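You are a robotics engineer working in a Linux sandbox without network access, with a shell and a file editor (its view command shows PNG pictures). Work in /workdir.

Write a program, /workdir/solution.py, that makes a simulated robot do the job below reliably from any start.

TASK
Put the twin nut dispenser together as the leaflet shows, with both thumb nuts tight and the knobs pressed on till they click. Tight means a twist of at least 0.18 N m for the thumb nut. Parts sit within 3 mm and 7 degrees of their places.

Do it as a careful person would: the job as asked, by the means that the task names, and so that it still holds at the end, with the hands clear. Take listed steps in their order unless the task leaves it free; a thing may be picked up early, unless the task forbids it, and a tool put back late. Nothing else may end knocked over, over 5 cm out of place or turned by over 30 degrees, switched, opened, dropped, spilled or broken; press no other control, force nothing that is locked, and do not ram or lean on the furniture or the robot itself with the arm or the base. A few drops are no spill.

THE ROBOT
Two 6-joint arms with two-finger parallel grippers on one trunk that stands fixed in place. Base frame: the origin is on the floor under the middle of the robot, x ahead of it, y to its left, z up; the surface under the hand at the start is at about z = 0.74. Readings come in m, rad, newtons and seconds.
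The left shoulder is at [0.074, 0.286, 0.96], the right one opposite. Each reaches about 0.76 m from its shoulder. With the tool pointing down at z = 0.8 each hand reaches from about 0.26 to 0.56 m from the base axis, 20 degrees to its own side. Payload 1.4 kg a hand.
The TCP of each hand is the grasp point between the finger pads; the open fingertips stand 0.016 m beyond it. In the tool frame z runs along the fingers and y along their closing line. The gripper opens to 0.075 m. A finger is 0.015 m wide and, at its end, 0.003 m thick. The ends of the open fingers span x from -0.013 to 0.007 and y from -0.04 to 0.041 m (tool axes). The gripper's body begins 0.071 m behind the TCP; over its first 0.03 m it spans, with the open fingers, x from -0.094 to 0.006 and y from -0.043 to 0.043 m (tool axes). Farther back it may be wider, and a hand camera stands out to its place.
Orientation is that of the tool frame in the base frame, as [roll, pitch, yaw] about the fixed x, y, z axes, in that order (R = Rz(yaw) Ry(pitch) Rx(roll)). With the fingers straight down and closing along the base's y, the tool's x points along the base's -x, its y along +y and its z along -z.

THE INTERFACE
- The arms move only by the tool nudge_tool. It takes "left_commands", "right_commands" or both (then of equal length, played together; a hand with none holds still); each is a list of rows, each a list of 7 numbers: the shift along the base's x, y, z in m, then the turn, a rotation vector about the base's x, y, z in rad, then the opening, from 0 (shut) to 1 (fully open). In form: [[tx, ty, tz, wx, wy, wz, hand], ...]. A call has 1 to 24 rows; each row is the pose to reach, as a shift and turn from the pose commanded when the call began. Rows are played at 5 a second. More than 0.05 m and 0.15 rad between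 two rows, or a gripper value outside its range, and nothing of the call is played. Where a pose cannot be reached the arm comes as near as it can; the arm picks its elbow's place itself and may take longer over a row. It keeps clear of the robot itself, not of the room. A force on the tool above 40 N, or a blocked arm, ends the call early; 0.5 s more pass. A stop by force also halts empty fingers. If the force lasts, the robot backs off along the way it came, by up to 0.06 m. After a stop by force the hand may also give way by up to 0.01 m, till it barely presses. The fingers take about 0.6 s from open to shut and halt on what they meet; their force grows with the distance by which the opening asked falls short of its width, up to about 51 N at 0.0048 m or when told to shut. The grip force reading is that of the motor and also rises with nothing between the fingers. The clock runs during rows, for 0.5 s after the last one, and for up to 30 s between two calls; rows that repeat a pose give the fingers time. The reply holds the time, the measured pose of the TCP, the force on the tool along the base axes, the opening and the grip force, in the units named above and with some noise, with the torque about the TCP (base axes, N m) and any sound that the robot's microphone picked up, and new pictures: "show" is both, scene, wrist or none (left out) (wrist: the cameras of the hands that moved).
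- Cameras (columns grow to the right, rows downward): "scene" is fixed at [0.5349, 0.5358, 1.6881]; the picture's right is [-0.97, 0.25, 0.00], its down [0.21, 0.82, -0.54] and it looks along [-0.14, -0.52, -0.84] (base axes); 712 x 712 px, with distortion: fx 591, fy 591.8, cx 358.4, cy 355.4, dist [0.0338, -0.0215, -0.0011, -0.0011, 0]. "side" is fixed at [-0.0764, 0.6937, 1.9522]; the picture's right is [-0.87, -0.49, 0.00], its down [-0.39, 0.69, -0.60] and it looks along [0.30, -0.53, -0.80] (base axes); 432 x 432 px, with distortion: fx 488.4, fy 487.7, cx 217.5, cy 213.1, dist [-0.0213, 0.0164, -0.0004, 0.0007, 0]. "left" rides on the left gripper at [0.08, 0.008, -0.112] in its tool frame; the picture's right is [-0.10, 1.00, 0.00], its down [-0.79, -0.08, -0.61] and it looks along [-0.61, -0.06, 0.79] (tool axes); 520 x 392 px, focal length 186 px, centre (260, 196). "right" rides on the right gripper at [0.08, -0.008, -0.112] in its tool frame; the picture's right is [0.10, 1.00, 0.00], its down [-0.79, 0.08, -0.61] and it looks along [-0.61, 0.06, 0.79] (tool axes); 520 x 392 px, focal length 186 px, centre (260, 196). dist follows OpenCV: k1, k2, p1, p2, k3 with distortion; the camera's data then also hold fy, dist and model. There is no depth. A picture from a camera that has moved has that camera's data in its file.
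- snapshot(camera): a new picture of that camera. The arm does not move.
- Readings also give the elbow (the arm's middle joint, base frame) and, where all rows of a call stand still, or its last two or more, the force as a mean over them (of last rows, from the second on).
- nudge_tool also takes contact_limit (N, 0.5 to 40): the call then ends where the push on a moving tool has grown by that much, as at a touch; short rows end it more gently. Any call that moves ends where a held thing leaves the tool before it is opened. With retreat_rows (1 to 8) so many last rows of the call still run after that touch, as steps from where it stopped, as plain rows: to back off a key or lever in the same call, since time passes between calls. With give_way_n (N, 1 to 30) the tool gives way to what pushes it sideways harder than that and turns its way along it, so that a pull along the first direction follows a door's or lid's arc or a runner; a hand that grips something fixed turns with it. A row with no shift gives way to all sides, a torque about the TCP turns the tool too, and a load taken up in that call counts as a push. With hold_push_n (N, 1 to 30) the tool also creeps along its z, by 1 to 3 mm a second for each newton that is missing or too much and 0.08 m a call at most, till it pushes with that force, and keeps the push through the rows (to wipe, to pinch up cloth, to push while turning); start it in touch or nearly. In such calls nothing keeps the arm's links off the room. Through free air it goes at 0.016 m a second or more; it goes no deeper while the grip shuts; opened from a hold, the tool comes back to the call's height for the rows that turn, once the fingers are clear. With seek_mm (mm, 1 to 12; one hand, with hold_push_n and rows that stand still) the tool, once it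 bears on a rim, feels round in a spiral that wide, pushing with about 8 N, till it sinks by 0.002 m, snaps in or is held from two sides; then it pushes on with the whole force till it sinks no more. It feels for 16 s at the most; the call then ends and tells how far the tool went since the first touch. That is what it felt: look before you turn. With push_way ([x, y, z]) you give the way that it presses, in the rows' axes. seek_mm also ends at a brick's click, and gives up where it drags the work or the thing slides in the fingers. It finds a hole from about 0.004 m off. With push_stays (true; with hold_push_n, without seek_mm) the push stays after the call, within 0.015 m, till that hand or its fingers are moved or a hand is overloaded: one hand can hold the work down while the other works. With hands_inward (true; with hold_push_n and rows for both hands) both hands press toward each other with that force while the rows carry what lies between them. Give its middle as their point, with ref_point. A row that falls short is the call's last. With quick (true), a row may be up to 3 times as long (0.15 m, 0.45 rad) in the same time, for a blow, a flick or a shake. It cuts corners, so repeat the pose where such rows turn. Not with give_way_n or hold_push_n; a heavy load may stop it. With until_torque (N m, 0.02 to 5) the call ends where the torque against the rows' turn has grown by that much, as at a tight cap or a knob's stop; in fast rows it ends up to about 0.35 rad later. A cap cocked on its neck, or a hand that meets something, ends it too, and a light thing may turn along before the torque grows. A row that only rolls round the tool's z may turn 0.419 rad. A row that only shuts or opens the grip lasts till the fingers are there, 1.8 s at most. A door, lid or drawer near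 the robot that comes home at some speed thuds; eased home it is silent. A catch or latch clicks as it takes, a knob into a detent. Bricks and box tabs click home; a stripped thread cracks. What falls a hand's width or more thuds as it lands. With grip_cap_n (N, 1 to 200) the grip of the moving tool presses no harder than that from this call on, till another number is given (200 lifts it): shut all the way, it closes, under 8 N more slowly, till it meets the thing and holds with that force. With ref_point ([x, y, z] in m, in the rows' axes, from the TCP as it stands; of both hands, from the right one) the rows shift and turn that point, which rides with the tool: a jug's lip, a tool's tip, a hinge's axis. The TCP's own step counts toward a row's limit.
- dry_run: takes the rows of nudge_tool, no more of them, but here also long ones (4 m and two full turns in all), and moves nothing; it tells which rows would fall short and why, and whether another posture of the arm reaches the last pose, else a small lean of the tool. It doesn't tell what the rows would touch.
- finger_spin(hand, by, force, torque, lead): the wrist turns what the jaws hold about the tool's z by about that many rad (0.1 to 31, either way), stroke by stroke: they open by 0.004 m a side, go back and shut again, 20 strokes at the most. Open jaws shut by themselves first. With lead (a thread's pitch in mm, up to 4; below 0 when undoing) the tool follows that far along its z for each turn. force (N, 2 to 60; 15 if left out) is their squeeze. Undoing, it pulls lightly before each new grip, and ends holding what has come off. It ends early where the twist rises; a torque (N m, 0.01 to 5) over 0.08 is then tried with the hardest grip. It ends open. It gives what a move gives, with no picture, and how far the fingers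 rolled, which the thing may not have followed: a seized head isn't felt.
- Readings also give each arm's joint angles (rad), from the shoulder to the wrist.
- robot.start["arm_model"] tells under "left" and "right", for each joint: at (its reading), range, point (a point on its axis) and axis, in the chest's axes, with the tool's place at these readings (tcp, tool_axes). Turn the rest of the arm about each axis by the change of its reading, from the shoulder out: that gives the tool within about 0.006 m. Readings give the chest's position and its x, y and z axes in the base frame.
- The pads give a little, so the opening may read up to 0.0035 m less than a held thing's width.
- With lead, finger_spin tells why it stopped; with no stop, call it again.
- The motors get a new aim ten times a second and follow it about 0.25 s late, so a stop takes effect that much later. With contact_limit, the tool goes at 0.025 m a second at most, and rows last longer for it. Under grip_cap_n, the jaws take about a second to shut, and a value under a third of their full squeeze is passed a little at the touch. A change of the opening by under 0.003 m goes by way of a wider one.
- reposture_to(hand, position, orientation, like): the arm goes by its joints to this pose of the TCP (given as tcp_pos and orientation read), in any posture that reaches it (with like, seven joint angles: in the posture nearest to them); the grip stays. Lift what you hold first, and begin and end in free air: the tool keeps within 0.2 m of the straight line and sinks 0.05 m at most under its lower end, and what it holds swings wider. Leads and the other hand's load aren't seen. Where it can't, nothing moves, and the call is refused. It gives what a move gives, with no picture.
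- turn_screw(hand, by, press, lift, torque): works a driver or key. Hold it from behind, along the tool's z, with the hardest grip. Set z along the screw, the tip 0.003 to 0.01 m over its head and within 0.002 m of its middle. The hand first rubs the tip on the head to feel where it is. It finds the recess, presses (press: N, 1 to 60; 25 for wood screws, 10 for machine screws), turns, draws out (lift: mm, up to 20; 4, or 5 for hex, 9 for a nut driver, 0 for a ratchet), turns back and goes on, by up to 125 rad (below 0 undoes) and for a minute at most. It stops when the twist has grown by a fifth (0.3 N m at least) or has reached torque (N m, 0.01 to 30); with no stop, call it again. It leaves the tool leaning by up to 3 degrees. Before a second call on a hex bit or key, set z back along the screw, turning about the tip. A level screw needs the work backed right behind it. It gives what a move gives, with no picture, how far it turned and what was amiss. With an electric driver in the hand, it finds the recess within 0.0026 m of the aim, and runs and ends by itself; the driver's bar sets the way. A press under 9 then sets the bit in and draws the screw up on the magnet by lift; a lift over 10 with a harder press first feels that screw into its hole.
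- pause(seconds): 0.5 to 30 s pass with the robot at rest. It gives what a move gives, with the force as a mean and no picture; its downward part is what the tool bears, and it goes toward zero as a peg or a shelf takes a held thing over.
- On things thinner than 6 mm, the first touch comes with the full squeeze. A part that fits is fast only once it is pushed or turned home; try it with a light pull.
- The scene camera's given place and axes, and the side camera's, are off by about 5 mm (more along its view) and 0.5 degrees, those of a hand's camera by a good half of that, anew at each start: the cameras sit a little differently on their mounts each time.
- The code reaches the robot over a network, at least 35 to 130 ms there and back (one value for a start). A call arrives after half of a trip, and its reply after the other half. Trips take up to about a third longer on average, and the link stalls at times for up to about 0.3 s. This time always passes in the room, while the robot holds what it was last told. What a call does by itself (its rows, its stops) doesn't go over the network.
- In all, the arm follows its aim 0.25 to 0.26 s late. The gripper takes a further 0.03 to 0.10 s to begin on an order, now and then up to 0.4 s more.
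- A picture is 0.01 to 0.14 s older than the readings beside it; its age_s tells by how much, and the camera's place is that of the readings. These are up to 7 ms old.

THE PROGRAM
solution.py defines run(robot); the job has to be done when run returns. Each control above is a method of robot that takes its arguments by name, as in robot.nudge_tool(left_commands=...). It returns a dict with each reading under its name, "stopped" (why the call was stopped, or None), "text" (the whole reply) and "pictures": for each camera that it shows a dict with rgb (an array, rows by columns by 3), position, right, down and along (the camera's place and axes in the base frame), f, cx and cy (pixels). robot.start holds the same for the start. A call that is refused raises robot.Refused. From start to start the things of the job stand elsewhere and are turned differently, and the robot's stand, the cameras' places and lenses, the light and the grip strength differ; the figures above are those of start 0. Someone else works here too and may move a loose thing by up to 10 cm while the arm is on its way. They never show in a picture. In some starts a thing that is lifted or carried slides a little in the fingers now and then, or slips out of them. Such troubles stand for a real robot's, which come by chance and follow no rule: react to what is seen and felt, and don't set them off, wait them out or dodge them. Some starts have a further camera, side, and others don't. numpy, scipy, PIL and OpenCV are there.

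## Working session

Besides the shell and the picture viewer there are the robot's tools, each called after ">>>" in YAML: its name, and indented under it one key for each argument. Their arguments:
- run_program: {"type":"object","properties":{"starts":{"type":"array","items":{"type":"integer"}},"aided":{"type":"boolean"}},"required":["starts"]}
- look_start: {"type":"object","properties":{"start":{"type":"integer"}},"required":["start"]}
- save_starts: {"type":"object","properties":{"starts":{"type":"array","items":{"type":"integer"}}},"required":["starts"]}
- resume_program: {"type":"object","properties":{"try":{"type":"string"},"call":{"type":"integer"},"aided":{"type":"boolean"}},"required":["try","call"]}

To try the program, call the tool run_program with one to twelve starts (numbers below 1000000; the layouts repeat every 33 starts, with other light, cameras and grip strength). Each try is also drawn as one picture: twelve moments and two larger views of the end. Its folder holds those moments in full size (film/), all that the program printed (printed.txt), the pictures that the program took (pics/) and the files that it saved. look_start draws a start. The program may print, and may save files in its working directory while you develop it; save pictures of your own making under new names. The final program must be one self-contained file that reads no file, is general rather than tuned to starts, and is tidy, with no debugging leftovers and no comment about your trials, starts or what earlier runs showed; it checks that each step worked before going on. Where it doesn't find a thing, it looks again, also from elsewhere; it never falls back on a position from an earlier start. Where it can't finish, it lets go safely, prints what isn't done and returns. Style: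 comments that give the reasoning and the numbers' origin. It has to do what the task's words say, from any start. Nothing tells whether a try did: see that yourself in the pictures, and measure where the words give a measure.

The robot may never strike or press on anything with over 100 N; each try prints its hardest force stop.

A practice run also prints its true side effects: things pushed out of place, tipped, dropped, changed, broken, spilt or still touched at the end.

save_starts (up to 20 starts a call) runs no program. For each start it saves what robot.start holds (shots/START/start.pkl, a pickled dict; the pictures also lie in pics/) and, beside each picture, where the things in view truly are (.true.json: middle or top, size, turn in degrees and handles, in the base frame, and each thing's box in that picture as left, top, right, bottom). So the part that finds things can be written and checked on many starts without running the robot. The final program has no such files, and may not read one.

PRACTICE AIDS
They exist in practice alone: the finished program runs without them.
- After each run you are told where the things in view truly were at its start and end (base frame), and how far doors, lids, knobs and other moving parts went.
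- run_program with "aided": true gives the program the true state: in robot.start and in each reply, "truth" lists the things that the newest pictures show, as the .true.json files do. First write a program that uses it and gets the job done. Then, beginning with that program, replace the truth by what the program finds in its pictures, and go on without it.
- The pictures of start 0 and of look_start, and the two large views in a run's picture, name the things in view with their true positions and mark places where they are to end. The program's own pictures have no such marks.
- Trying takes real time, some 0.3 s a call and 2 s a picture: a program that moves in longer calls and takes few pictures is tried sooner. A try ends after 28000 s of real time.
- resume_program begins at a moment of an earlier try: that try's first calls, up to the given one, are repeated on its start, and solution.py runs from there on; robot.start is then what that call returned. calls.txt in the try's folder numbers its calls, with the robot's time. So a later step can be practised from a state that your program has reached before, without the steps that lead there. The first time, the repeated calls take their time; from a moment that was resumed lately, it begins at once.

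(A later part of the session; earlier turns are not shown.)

>>> run_program:
  starts: [418,419,420,421]

```text
start 418: the program ran to its end; ended at 1068 s after 493 calls; force stops 0; side effects: none; picture: runs/048_start418/film.png
truly, at the start (base frame, m): dispenser stand middle [0.566, -0.055, 0.795], turned -94.0 degrees; bridge plate middle [0.431, 0.024, 0.745], turned -93.0 degrees; catch cup middle [0.351, 0.115, 0.761], turned -93.0 degrees; wheel housing middle [0.415, 0.227, 0.771], turned -48.0 degrees; paddle wheel middle [0.535, 0.287, 0.758], turned -108.0 degrees; hopper middle [0.733, 0.359, 0.794], turned 110.0 degrees; red hopper lid middle [0.377, 0.364, 0.754], turned 148.0 degrees; red price ticket middle [0.721, -0.343, 0.769], turned -86.0 degrees; catch cup middle [0.372, -0.208, 0.761], turned -67.0 degrees; wheel housing middle [0.505, -0.266, 0.771], turned -85.0 degrees; paddle wheel middle [0.502, -0.385, 0.758], turned -78.0 degrees; hopper middle [0.615, -0.561, 0.794], turned -8.0 degrees; green hopper lid middle [0.405, -0.378, 0.754], turned 109.0 degrees; green price ticket middle [0.715, -0.258, 0.769], turned -86.0 degrees; thumb nut middle [0.623, 0.125, 0.748], turned -84.0 degrees; wheel knob middle [0.496, 0.478, 0.749], turned -113.0 degrees
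truly, at the end (base frame, m): dispenser stand middle [0.565, -0.055, 0.795], turned -94.0 degrees; bridge plate middle [0.576, -0.056, 0.833], turned -94.0 degrees; catch cup middle [0.574, -0.103, 0.777], turned -113.0 degrees; wheel housing middle [0.58, -0.008, 0.846], turned -95.0 degrees; paddle wheel middle [0.573, -0.007, 0.864], turned -95.0 degrees; hopper middle [0.579, -0.008, 0.924], turned 85.0 degrees; red hopper lid middle [0.579, -0.009, 0.984], turned 85.0 degrees; red price ticket middle [0.524, -0.004, 0.777], turned -94.0 degrees; catch cup middle [0.581, -0.007, 0.777], turned -56.0 degrees; wheel housing middle [0.572, -0.105, 0.846], turned -95.0 degrees; paddle wheel middle [0.564, -0.104, 0.864], turned -95.0 degrees; hopper middle [0.573, -0.105, 0.924], turned 86.0 degrees; green hopper lid middle [0.572, -0.104, 0.984], turned 86.0 degrees; green price ticket middle [0.517, -0.1, 0.777], turned -94.0 degrees; thumb nut middle [0.585, 0.062, 0.846], turned -137.0 degrees; wheel knob middle [0.532, -0.101, 0.864], turned 85.0 degrees
Setback: something has been moved.
Setback: the knob lies otherwise than it seemed.
Setback: the green ticket leans in its slot.
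The dispenser is put together.

start 419: the program ran to its end; ended at 940 s after 441 calls; force stops 0; side effects: none; picture: runs/048_start419/film.png
truly, at the start (base frame, m): dispenser stand middle [0.472, -0.052, 0.795], turned -87.0 degrees; bridge plate middle [0.28, -0.059, 0.745], turned -90.0 degrees; catch cup middle [0.285, 0.153, 0.761], turned 67.0 degrees; wheel housing middle [0.254, 0.246, 0.771], turned 125.0 degrees; paddle wheel middle [0.499, 0.254, 0.758], turned -86.0 degrees; hopper middle [0.367, 0.344, 0.794], turned 25.0 degrees; red hopper lid middle [0.424, 0.155, 0.754], turned 34.0 degrees; red price ticket middle [0.572, -0.411, 0.769], turned -81.0 degrees; catch cup middle [0.32, -0.266, 0.761], turned -28.0 degrees; wheel housing middle [0.474, -0.251, 0.771], turned 121.0 degrees; paddle wheel middle [0.45, -0.346, 0.758], turned -75.0 degrees; hopper middle [0.475, -0.562, 0.794], turned 96.0 degrees; green hopper lid middle [0.342, -0.532, 0.754], turned 154.0 degrees; green price ticket middle [0.559, -0.326, 0.769], turned -81.0 degrees; thumb nut middle [0.579, 0.223, 0.748], turned 66.0 degrees; wheel knob middle [0.341, 0.257, 0.749], turned 145.0 degrees
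truly, at the end (base frame, m): dispenser stand middle [0.472, -0.052, 0.795], turned -87.0 degrees; bridge plate middle [0.484, -0.052, 0.833], turned -87.0 degrees; catch cup middle [0.482, -0.004, 0.777], turned 55.0 degrees; wheel housing middle [0.481, -0.004, 0.846], turned 93.0 degrees; paddle wheel middle [0.472, -0.004, 0.864], turned -87.0 degrees; hopper middle [0.481, -0.004, 0.924], turned -87.0 degrees; red hopper lid middle [0.48, -0.005, 0.984], turned 93.0 degrees; red price ticket middle [0.425, -0.006, 0.777], turned -87.0 degrees; catch cup middle [0.485, -0.098, 0.777], turned -11.0 degrees; wheel housing middle [0.485, -0.1, 0.846], turned 93.0 degrees; paddle wheel middle [0.477, -0.101, 0.864], turned -87.0 degrees; hopper middle [0.486, -0.099, 0.924], turned 93.0 degrees; green hopper lid middle [0.485, -0.1, 0.984], turned -87.0 degrees; green price ticket middle [0.43, -0.102, 0.777], turned -87.0 degrees; thumb nut middle [0.478, 0.067, 0.846], turned 25.0 degrees; wheel knob middle [0.44, -0.005, 0.864], turned -87.0 degrees
The dispenser is put together.

start 420: the program ran to its end; ended at 927 s after 426 calls; force stops 0; side effects: none; picture: runs/048_start420/film.png
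truly, at the start (base frame, m): dispenser stand middle [0.501, -0.017, 0.795], turned -90.0 degrees; bridge plate middle [0.377, -0.007, 0.745], turned -87.0 degrees; catch cup middle [0.302, 0.233, 0.761], turned 177.0 degrees; wheel housing middle [0.405, 0.403, 0.771], turned 94.0 degrees; paddle wheel middle [0.425, 0.224, 0.758], turned -83.0 degrees; hopper middle [0.521, 0.429, 0.794], turned -18.0 degrees; red hopper lid middle [0.519, 0.205, 0.754], turned -78.0 degrees; red price ticket middle [0.605, -0.305, 0.769], turned -94.0 degrees; catch cup middle [0.33, -0.276, 0.761], turned -18.0 degrees; wheel housing middle [0.527, -0.211, 0.771], turned -75.0 degrees; paddle wheel middle [0.481, -0.304, 0.758], turned -95.0 degrees; hopper middle [0.524, -0.392, 0.794], turned 79.0 degrees; green hopper lid middle [0.413, -0.467, 0.754], turned -120.0 degrees; green price ticket middle [0.611, -0.219, 0.769], turned -94.0 degrees; thumb nut middle [0.59, 0.21, 0.748], turned 92.0 degrees; wheel knob middle [0.34, 0.158, 0.749], turned -6.0 degrees
truly, at the end (base frame, m): dispenser stand middle [0.5, -0.018, 0.795], turned -90.0 degrees; bridge plate middle [0.512, -0.019, 0.833], turned -90.0 degrees; catch cup middle [0.512, 0.031, 0.777], turned 177.0 degrees; wheel housing middle [0.512, 0.03, 0.846], turned 89.0 degrees; paddle wheel middle [0.506, 0.03, 0.864], turned -91.0 degrees; hopper middle [0.513, 0.03, 0.924], turned -91.0 degrees; red hopper lid middle [0.513, 0.03, 0.984], turned -91.0 degrees; red price ticket middle [0.455, 0.031, 0.777], turned -91.0 degrees; catch cup middle [0.511, -0.066, 0.777], turned -2.0 degrees; wheel housing middle [0.511, -0.066, 0.846], turned -90.0 degrees; paddle wheel middle [0.503, -0.066, 0.864], turned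 -91.0 degrees; hopper middle [0.51, -0.065, 0.924], turned 90.0 degrees; green hopper lid middle [0.51, -0.065, 0.984], turned -91.0 degrees; green price ticket middle [0.455, -0.066, 0.777], turned -90.0 degrees; thumb nut middle [0.512, 0.1, 0.846], turned 38.0 degrees; wheel knob middle [0.471, -0.065, 0.864], turned -91.0 degrees
The dispenser is put together.

start 421: the program ran to its end; ended at 1059 s after 500 calls; force stops 0; side effects: none; picture: runs/048_start421/film.png
truly, at the start (base frame, m): dispenser stand middle [0.512, -0.006, 0.795], turned 81.0 degrees; bridge plate middle [0.362, -0.024, 0.745], turned -90.0 degrees; catch cup middle [0.539, 0.21, 0.761], turned -106.0 degrees; wheel housing middle [0.417, 0.197, 0.771], turned 176.0 degrees; paddle wheel middle [0.428, 0.295, 0.758], turned -104.0 degrees; hopper middle [0.56, 0.381, 0.794], turned 10.0 degrees; red hopper lid middle [0.363, 0.517, 0.754], turned -132.0 degrees; red price ticket middle [0.639, -0.342, 0.769], turned -91.0 degrees; catch cup middle [0.555, -0.4, 0.761], turned 0.0 degrees; wheel housing middle [0.546, -0.215, 0.771], turned -90.0 degrees; paddle wheel middle [0.554, -0.283, 0.758], turned -87.0 degrees; hopper middle [0.358, -0.25, 0.794], turned 179.0 degrees; green hopper lid middle [0.347, -0.36, 0.754], turned -53.0 degrees; green price ticket middle [0.641, -0.256, 0.769], turned -91.0 degrees; thumb nut middle [0.321, 0.307, 0.748], turned 20.0 degrees; wheel knob middle [0.309, 0.17, 0.749], turned -132.0 degrees
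truly, at the end (base frame, m): dispenser stand middle [0.424, -0.033, 0.795], turned -88.0 degrees; bridge plate middle [0.436, -0.033, 0.833], turned 92.0 degrees; catch cup middle [0.435, -0.08, 0.777], turned 60.0 degrees; wheel housing middle [0.434, 0.016, 0.846], turned -88.0 degrees; paddle wheel middle [0.427, 0.015, 0.864], turned -87.0 degrees; hopper middle [0.434, 0.016, 0.924], turned -88.0 degrees; red hopper lid middle [0.435, 0.015, 0.984], turned 92.0 degrees; red price ticket middle [0.377, 0.013, 0.777], turned -87.0 degrees; catch cup middle [0.434, 0.015, 0.777], turned -117.0 degrees; wheel housing middle [0.438, -0.081, 0.846], turned -88.0 degrees; paddle wheel middle [0.431, -0.081, 0.864], turned -89.0 degrees; hopper middle [0.438, -0.081, 0.924], turned -88.0 degrees; green hopper lid middle [0.438, -0.08, 0.984], turned -88.0 degrees; green price ticket middle [0.38, -0.083, 0.777], turned -88.0 degrees; thumb nut middle [0.439, -0.15, 0.846], turned 179.0 degrees; wheel knob middle [0.4, -0.082, 0.864], turned 91.0 degrees
Setback: the green ticket leans in its slot.
Setback: the green ticket leans in its slot.
The dispenser is put together.
```

```bash
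cd /workdir; ls runs/048_start418 runs/047_start412; for s in 418 419 420 421; do echo "== $s"; cat runs/048_start$s/printed.txt | tail -8; done; for s in 412 413 414 415 416 417; do echo "== $s"; cat runs/047_start$s/printed.txt | uniq -c | tail -8; done; head -5 runs/048_start418/calls.txt | cut -c1-300
```

```text
runs/047_start412:
calls.txt
film
film.png
pics
printed.txt
solution.py

runs/048_start418:
calls.txt
film
film.png
pics
printed.txt
solution.py
== 418
Setback: something has been moved.
Setback: the knob lies otherwise than it seemed.
Setback: the green ticket leans in its slot.
The dispenser is put together.
== 419
The dispenser is put together.
== 420
The dispenser is put together.
== 421
Setback: the green ticket leans in its slot.
Setback: the green ticket leans in its slot.
The dispenser is put together.
== 412
      1 Setback: stopped in row 9 (left hand): the held thing left the tool; the commanded pose is now the measured one.
      9 Setback: no grip takes the red lid to its place.
      1 Not finished: no grip takes the red lid to its place. Still to do: red lid, red ticket, green ticket.
== 413
      1 Setback: the red ticket leans in its slot.
      1 The dispenser is put together.
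== 414
      1 Setback: the paddle wheel sits askew.
      2 Setback: the green ticket leans in its slot.
      1 The dispenser is put together.
== 415
      1 Setback: the green ticket leans in its slot.
      1 The dispenser is put together.
== 416
      2 Setback: something has been moved.
      1 The dispenser is put together.
== 417
      1 Setback: the paddle wheel lies otherwise than it seemed.
      1 The dispenser is put together.
1 11.9 s nudge_tool
2 13.0 s snapshot
3 17.1 s nudge_tool
4 20.6 s nudge_tool
5 23.8 s nudge_tool
```

View /workdir/runs/048_start421/film.png

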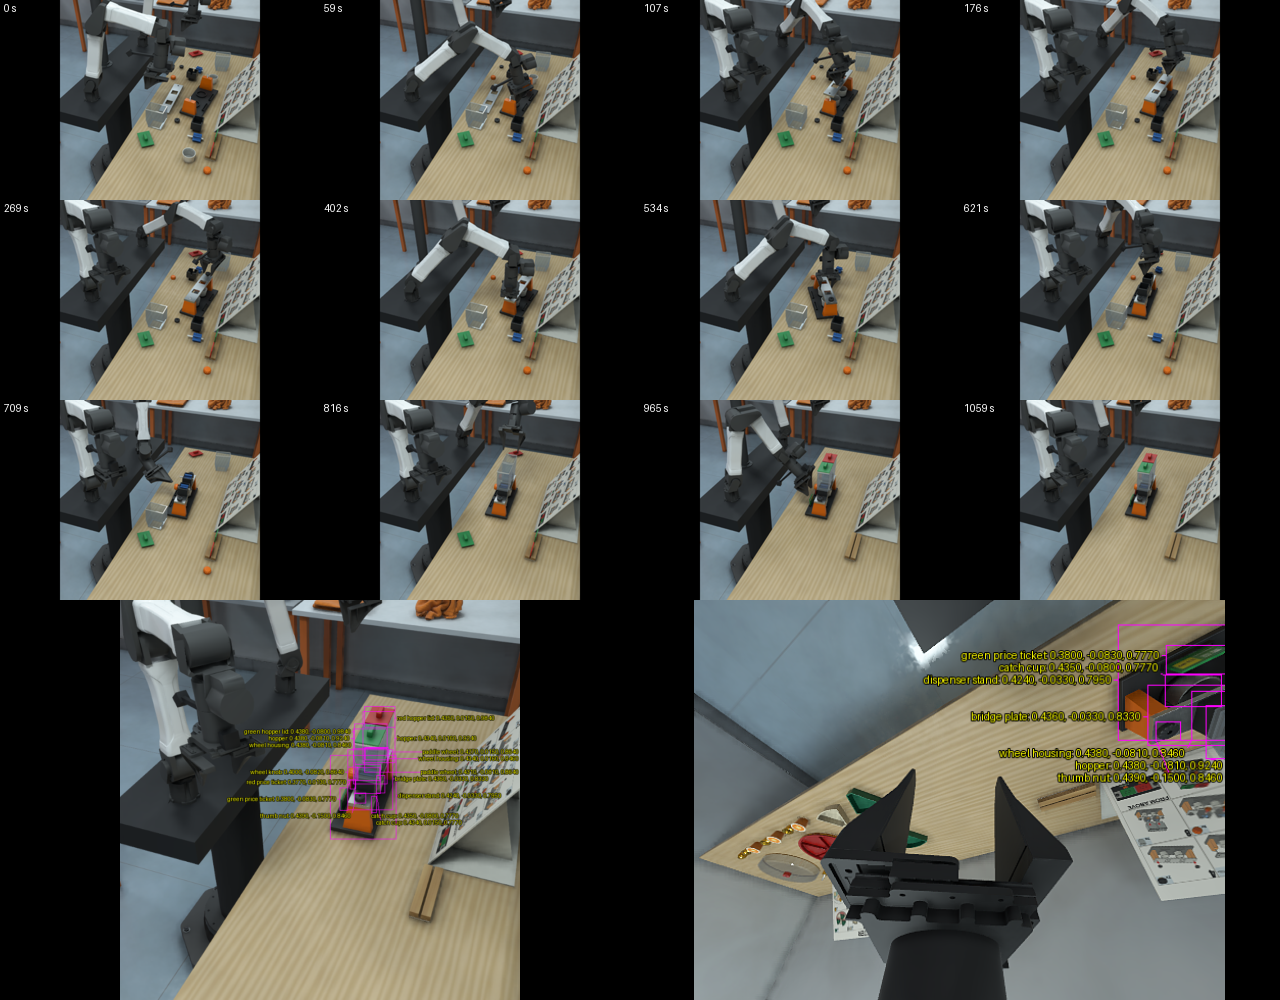

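View /workdir/runs/047_start412/film.png

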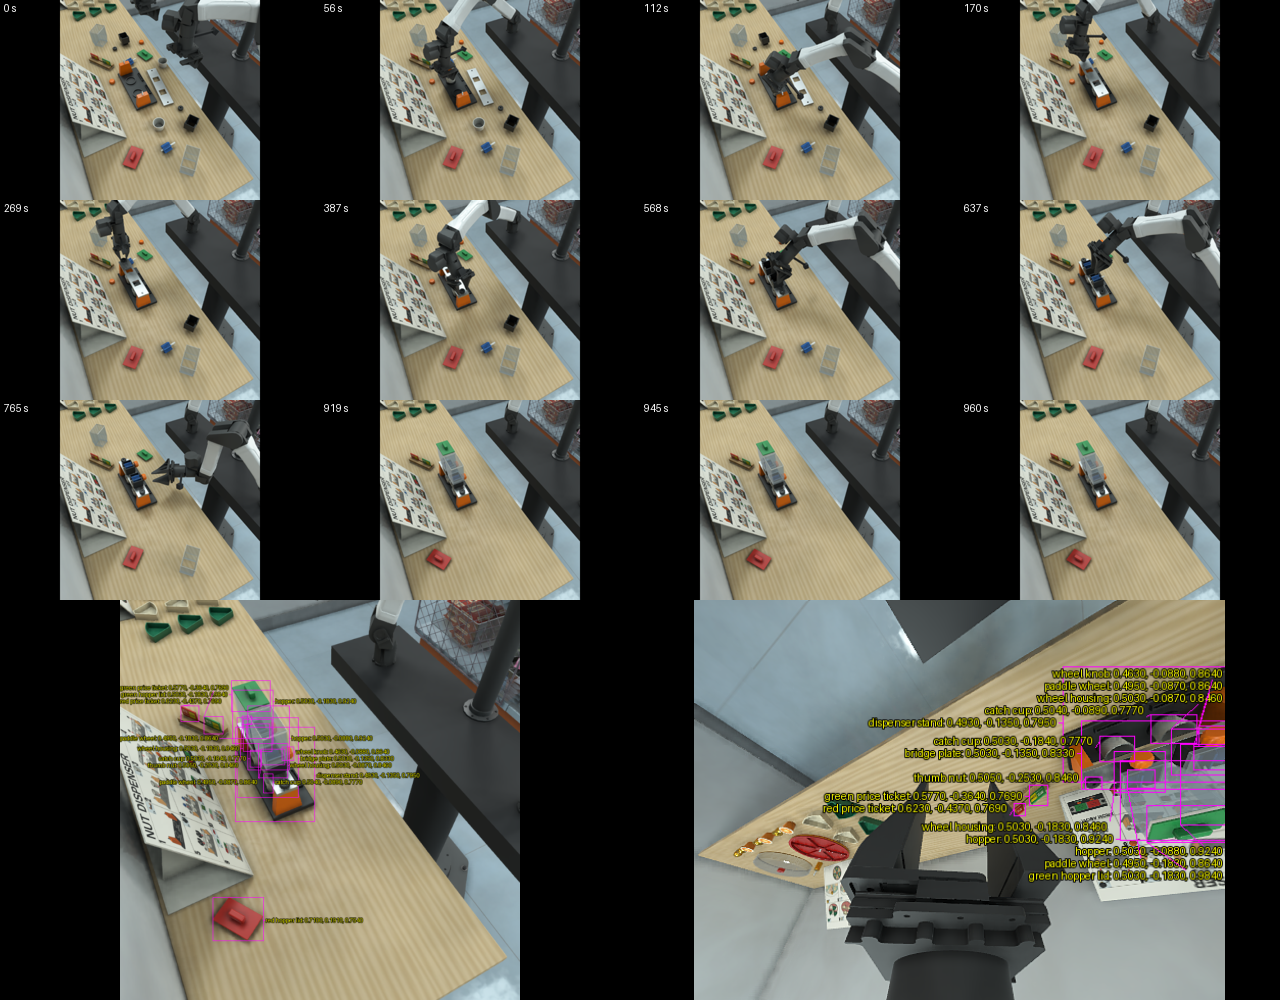

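View /workdir/runs/048_start418/film.png

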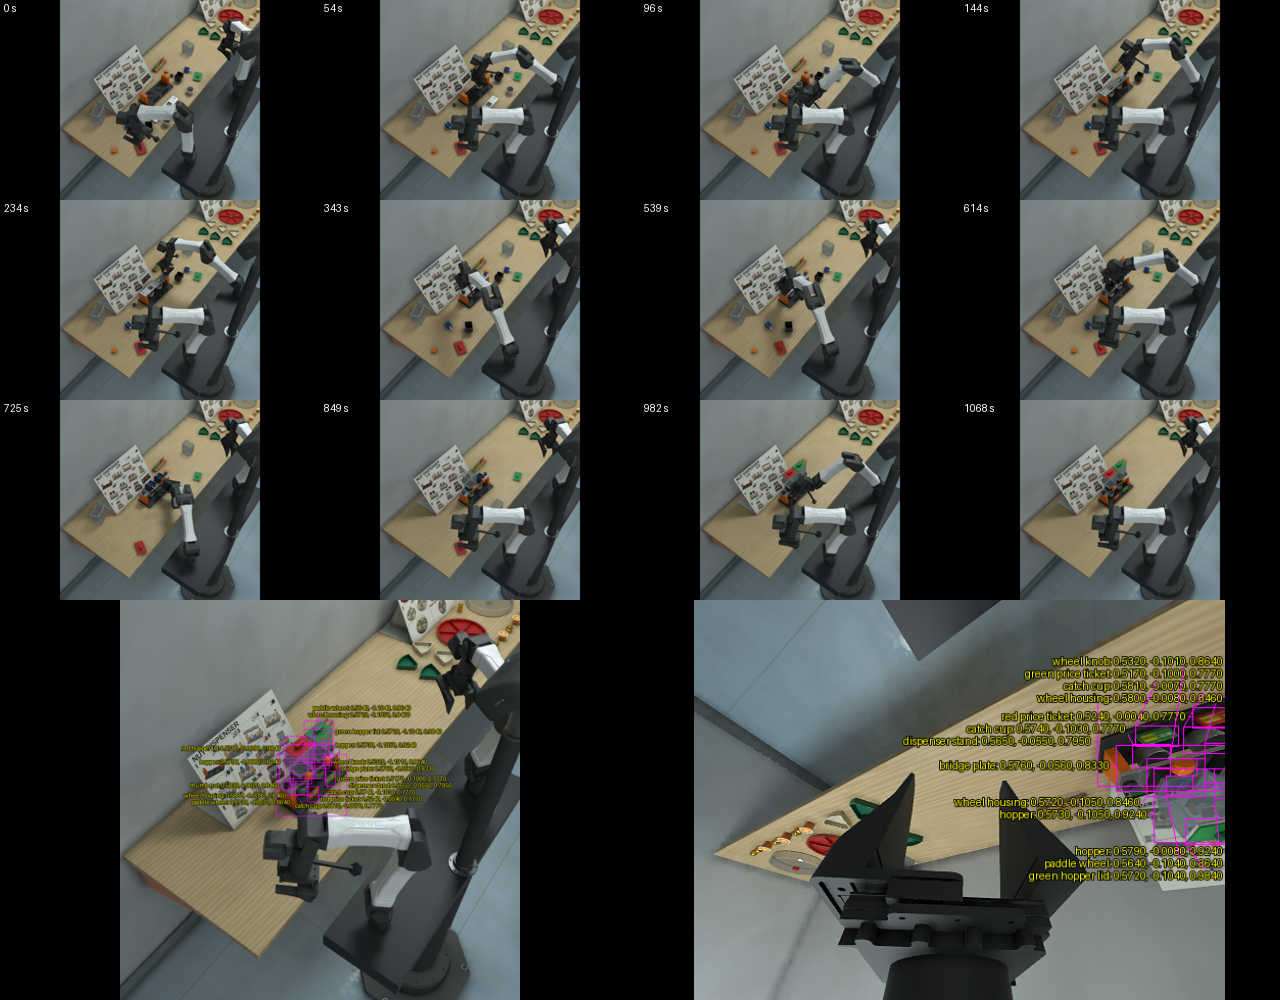

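View /workdir/runs/048_start419/film.png

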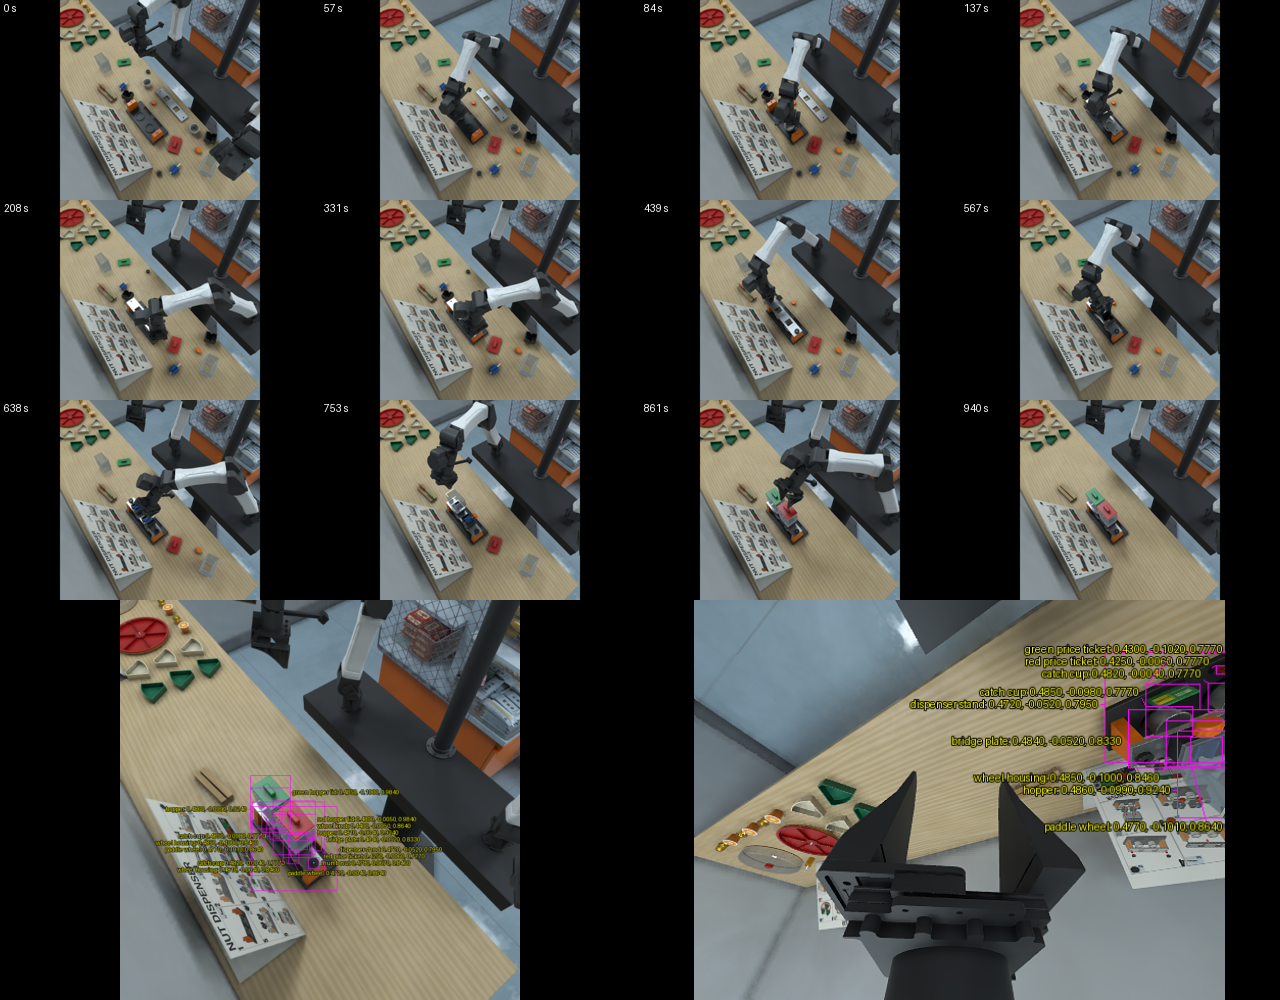

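View /workdir/runs/048_start420/film.png

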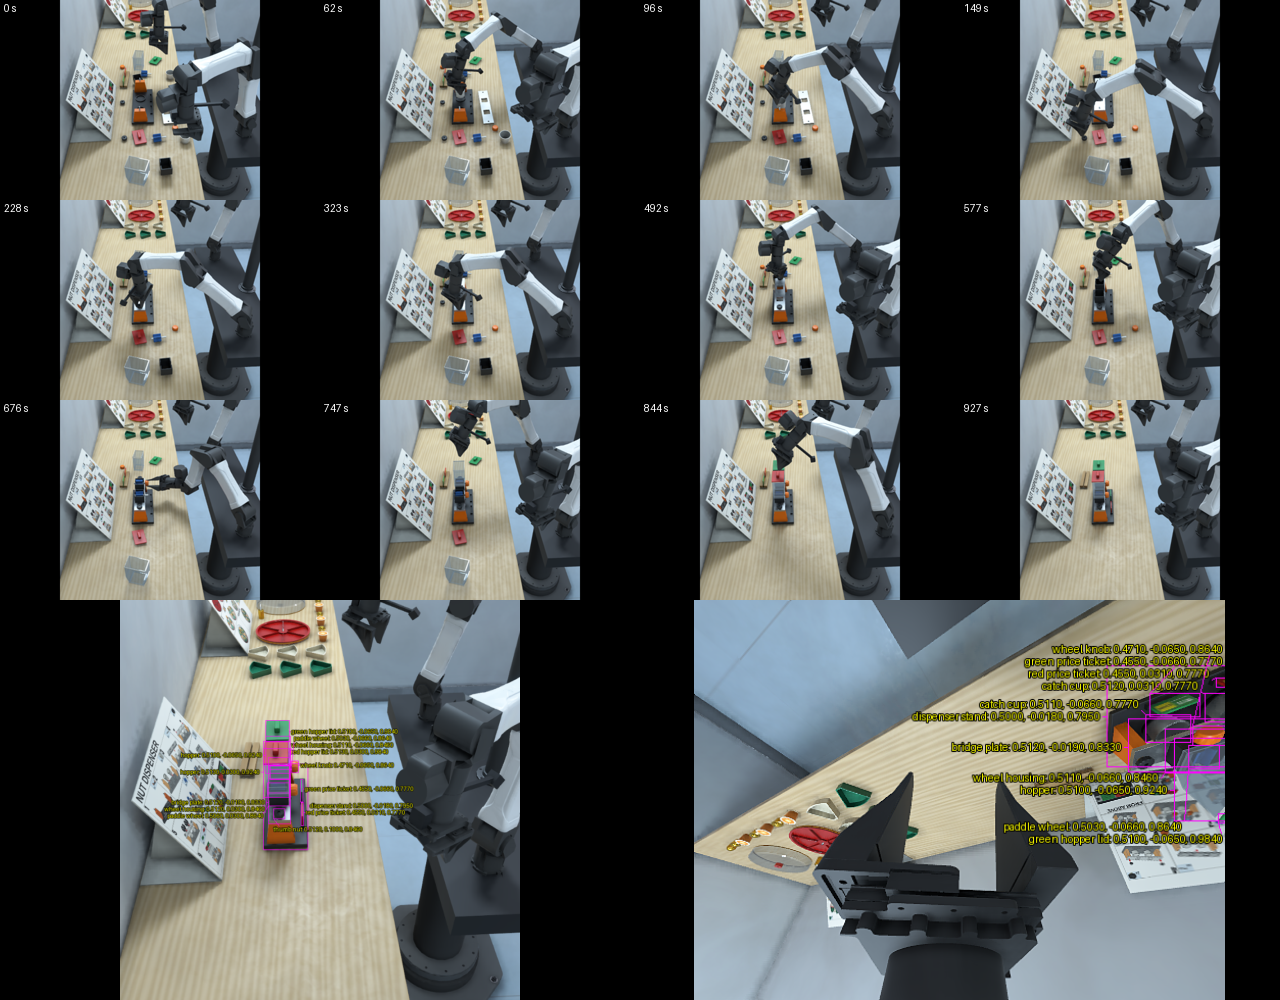

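```bash
cd /workdir; cmp solution.py runs/048_start418/solution.py && cmp solution.py runs/047_start412/solution.py && echo "same file in both batches"; grep -nE "open\(|pickle|imwrite|np\.save|np\.load|\"truth\"|'truth'|TODO|DEBUG|start [0-9]+|trial" solution.py | head; grep -nE "^(import|from) " solution.py; grep -n "print(" solution.py
```

```text
same file in both batches
1539:    for trial in range(240):
1542:        k = 1 + trial % 2
8:import os
13:import cv2
14:import numpy as np
15:from scipy.spatial import KDTree
16:from scipy.spatial.transform import Rotation
1414:def footprint(kind, pose):
1718:        others = KDTree(np.vstack([footprint(b.kind, b.pose()) for b in self.world.bodies if b is not self.body]))
1723:                spots = free_spots(self.world, others, footprint(kind, T), taboo)
2753:                print("Setback: %s." % trouble)
2763:                print("While clearing up: %s." % trouble)
2771:        print("The dispenser is put together.")
2773:        print("Not finished: %s. Still to do: %s." % (trouble, ", ".join(seat.kind.name for seat in job.undone())))
```

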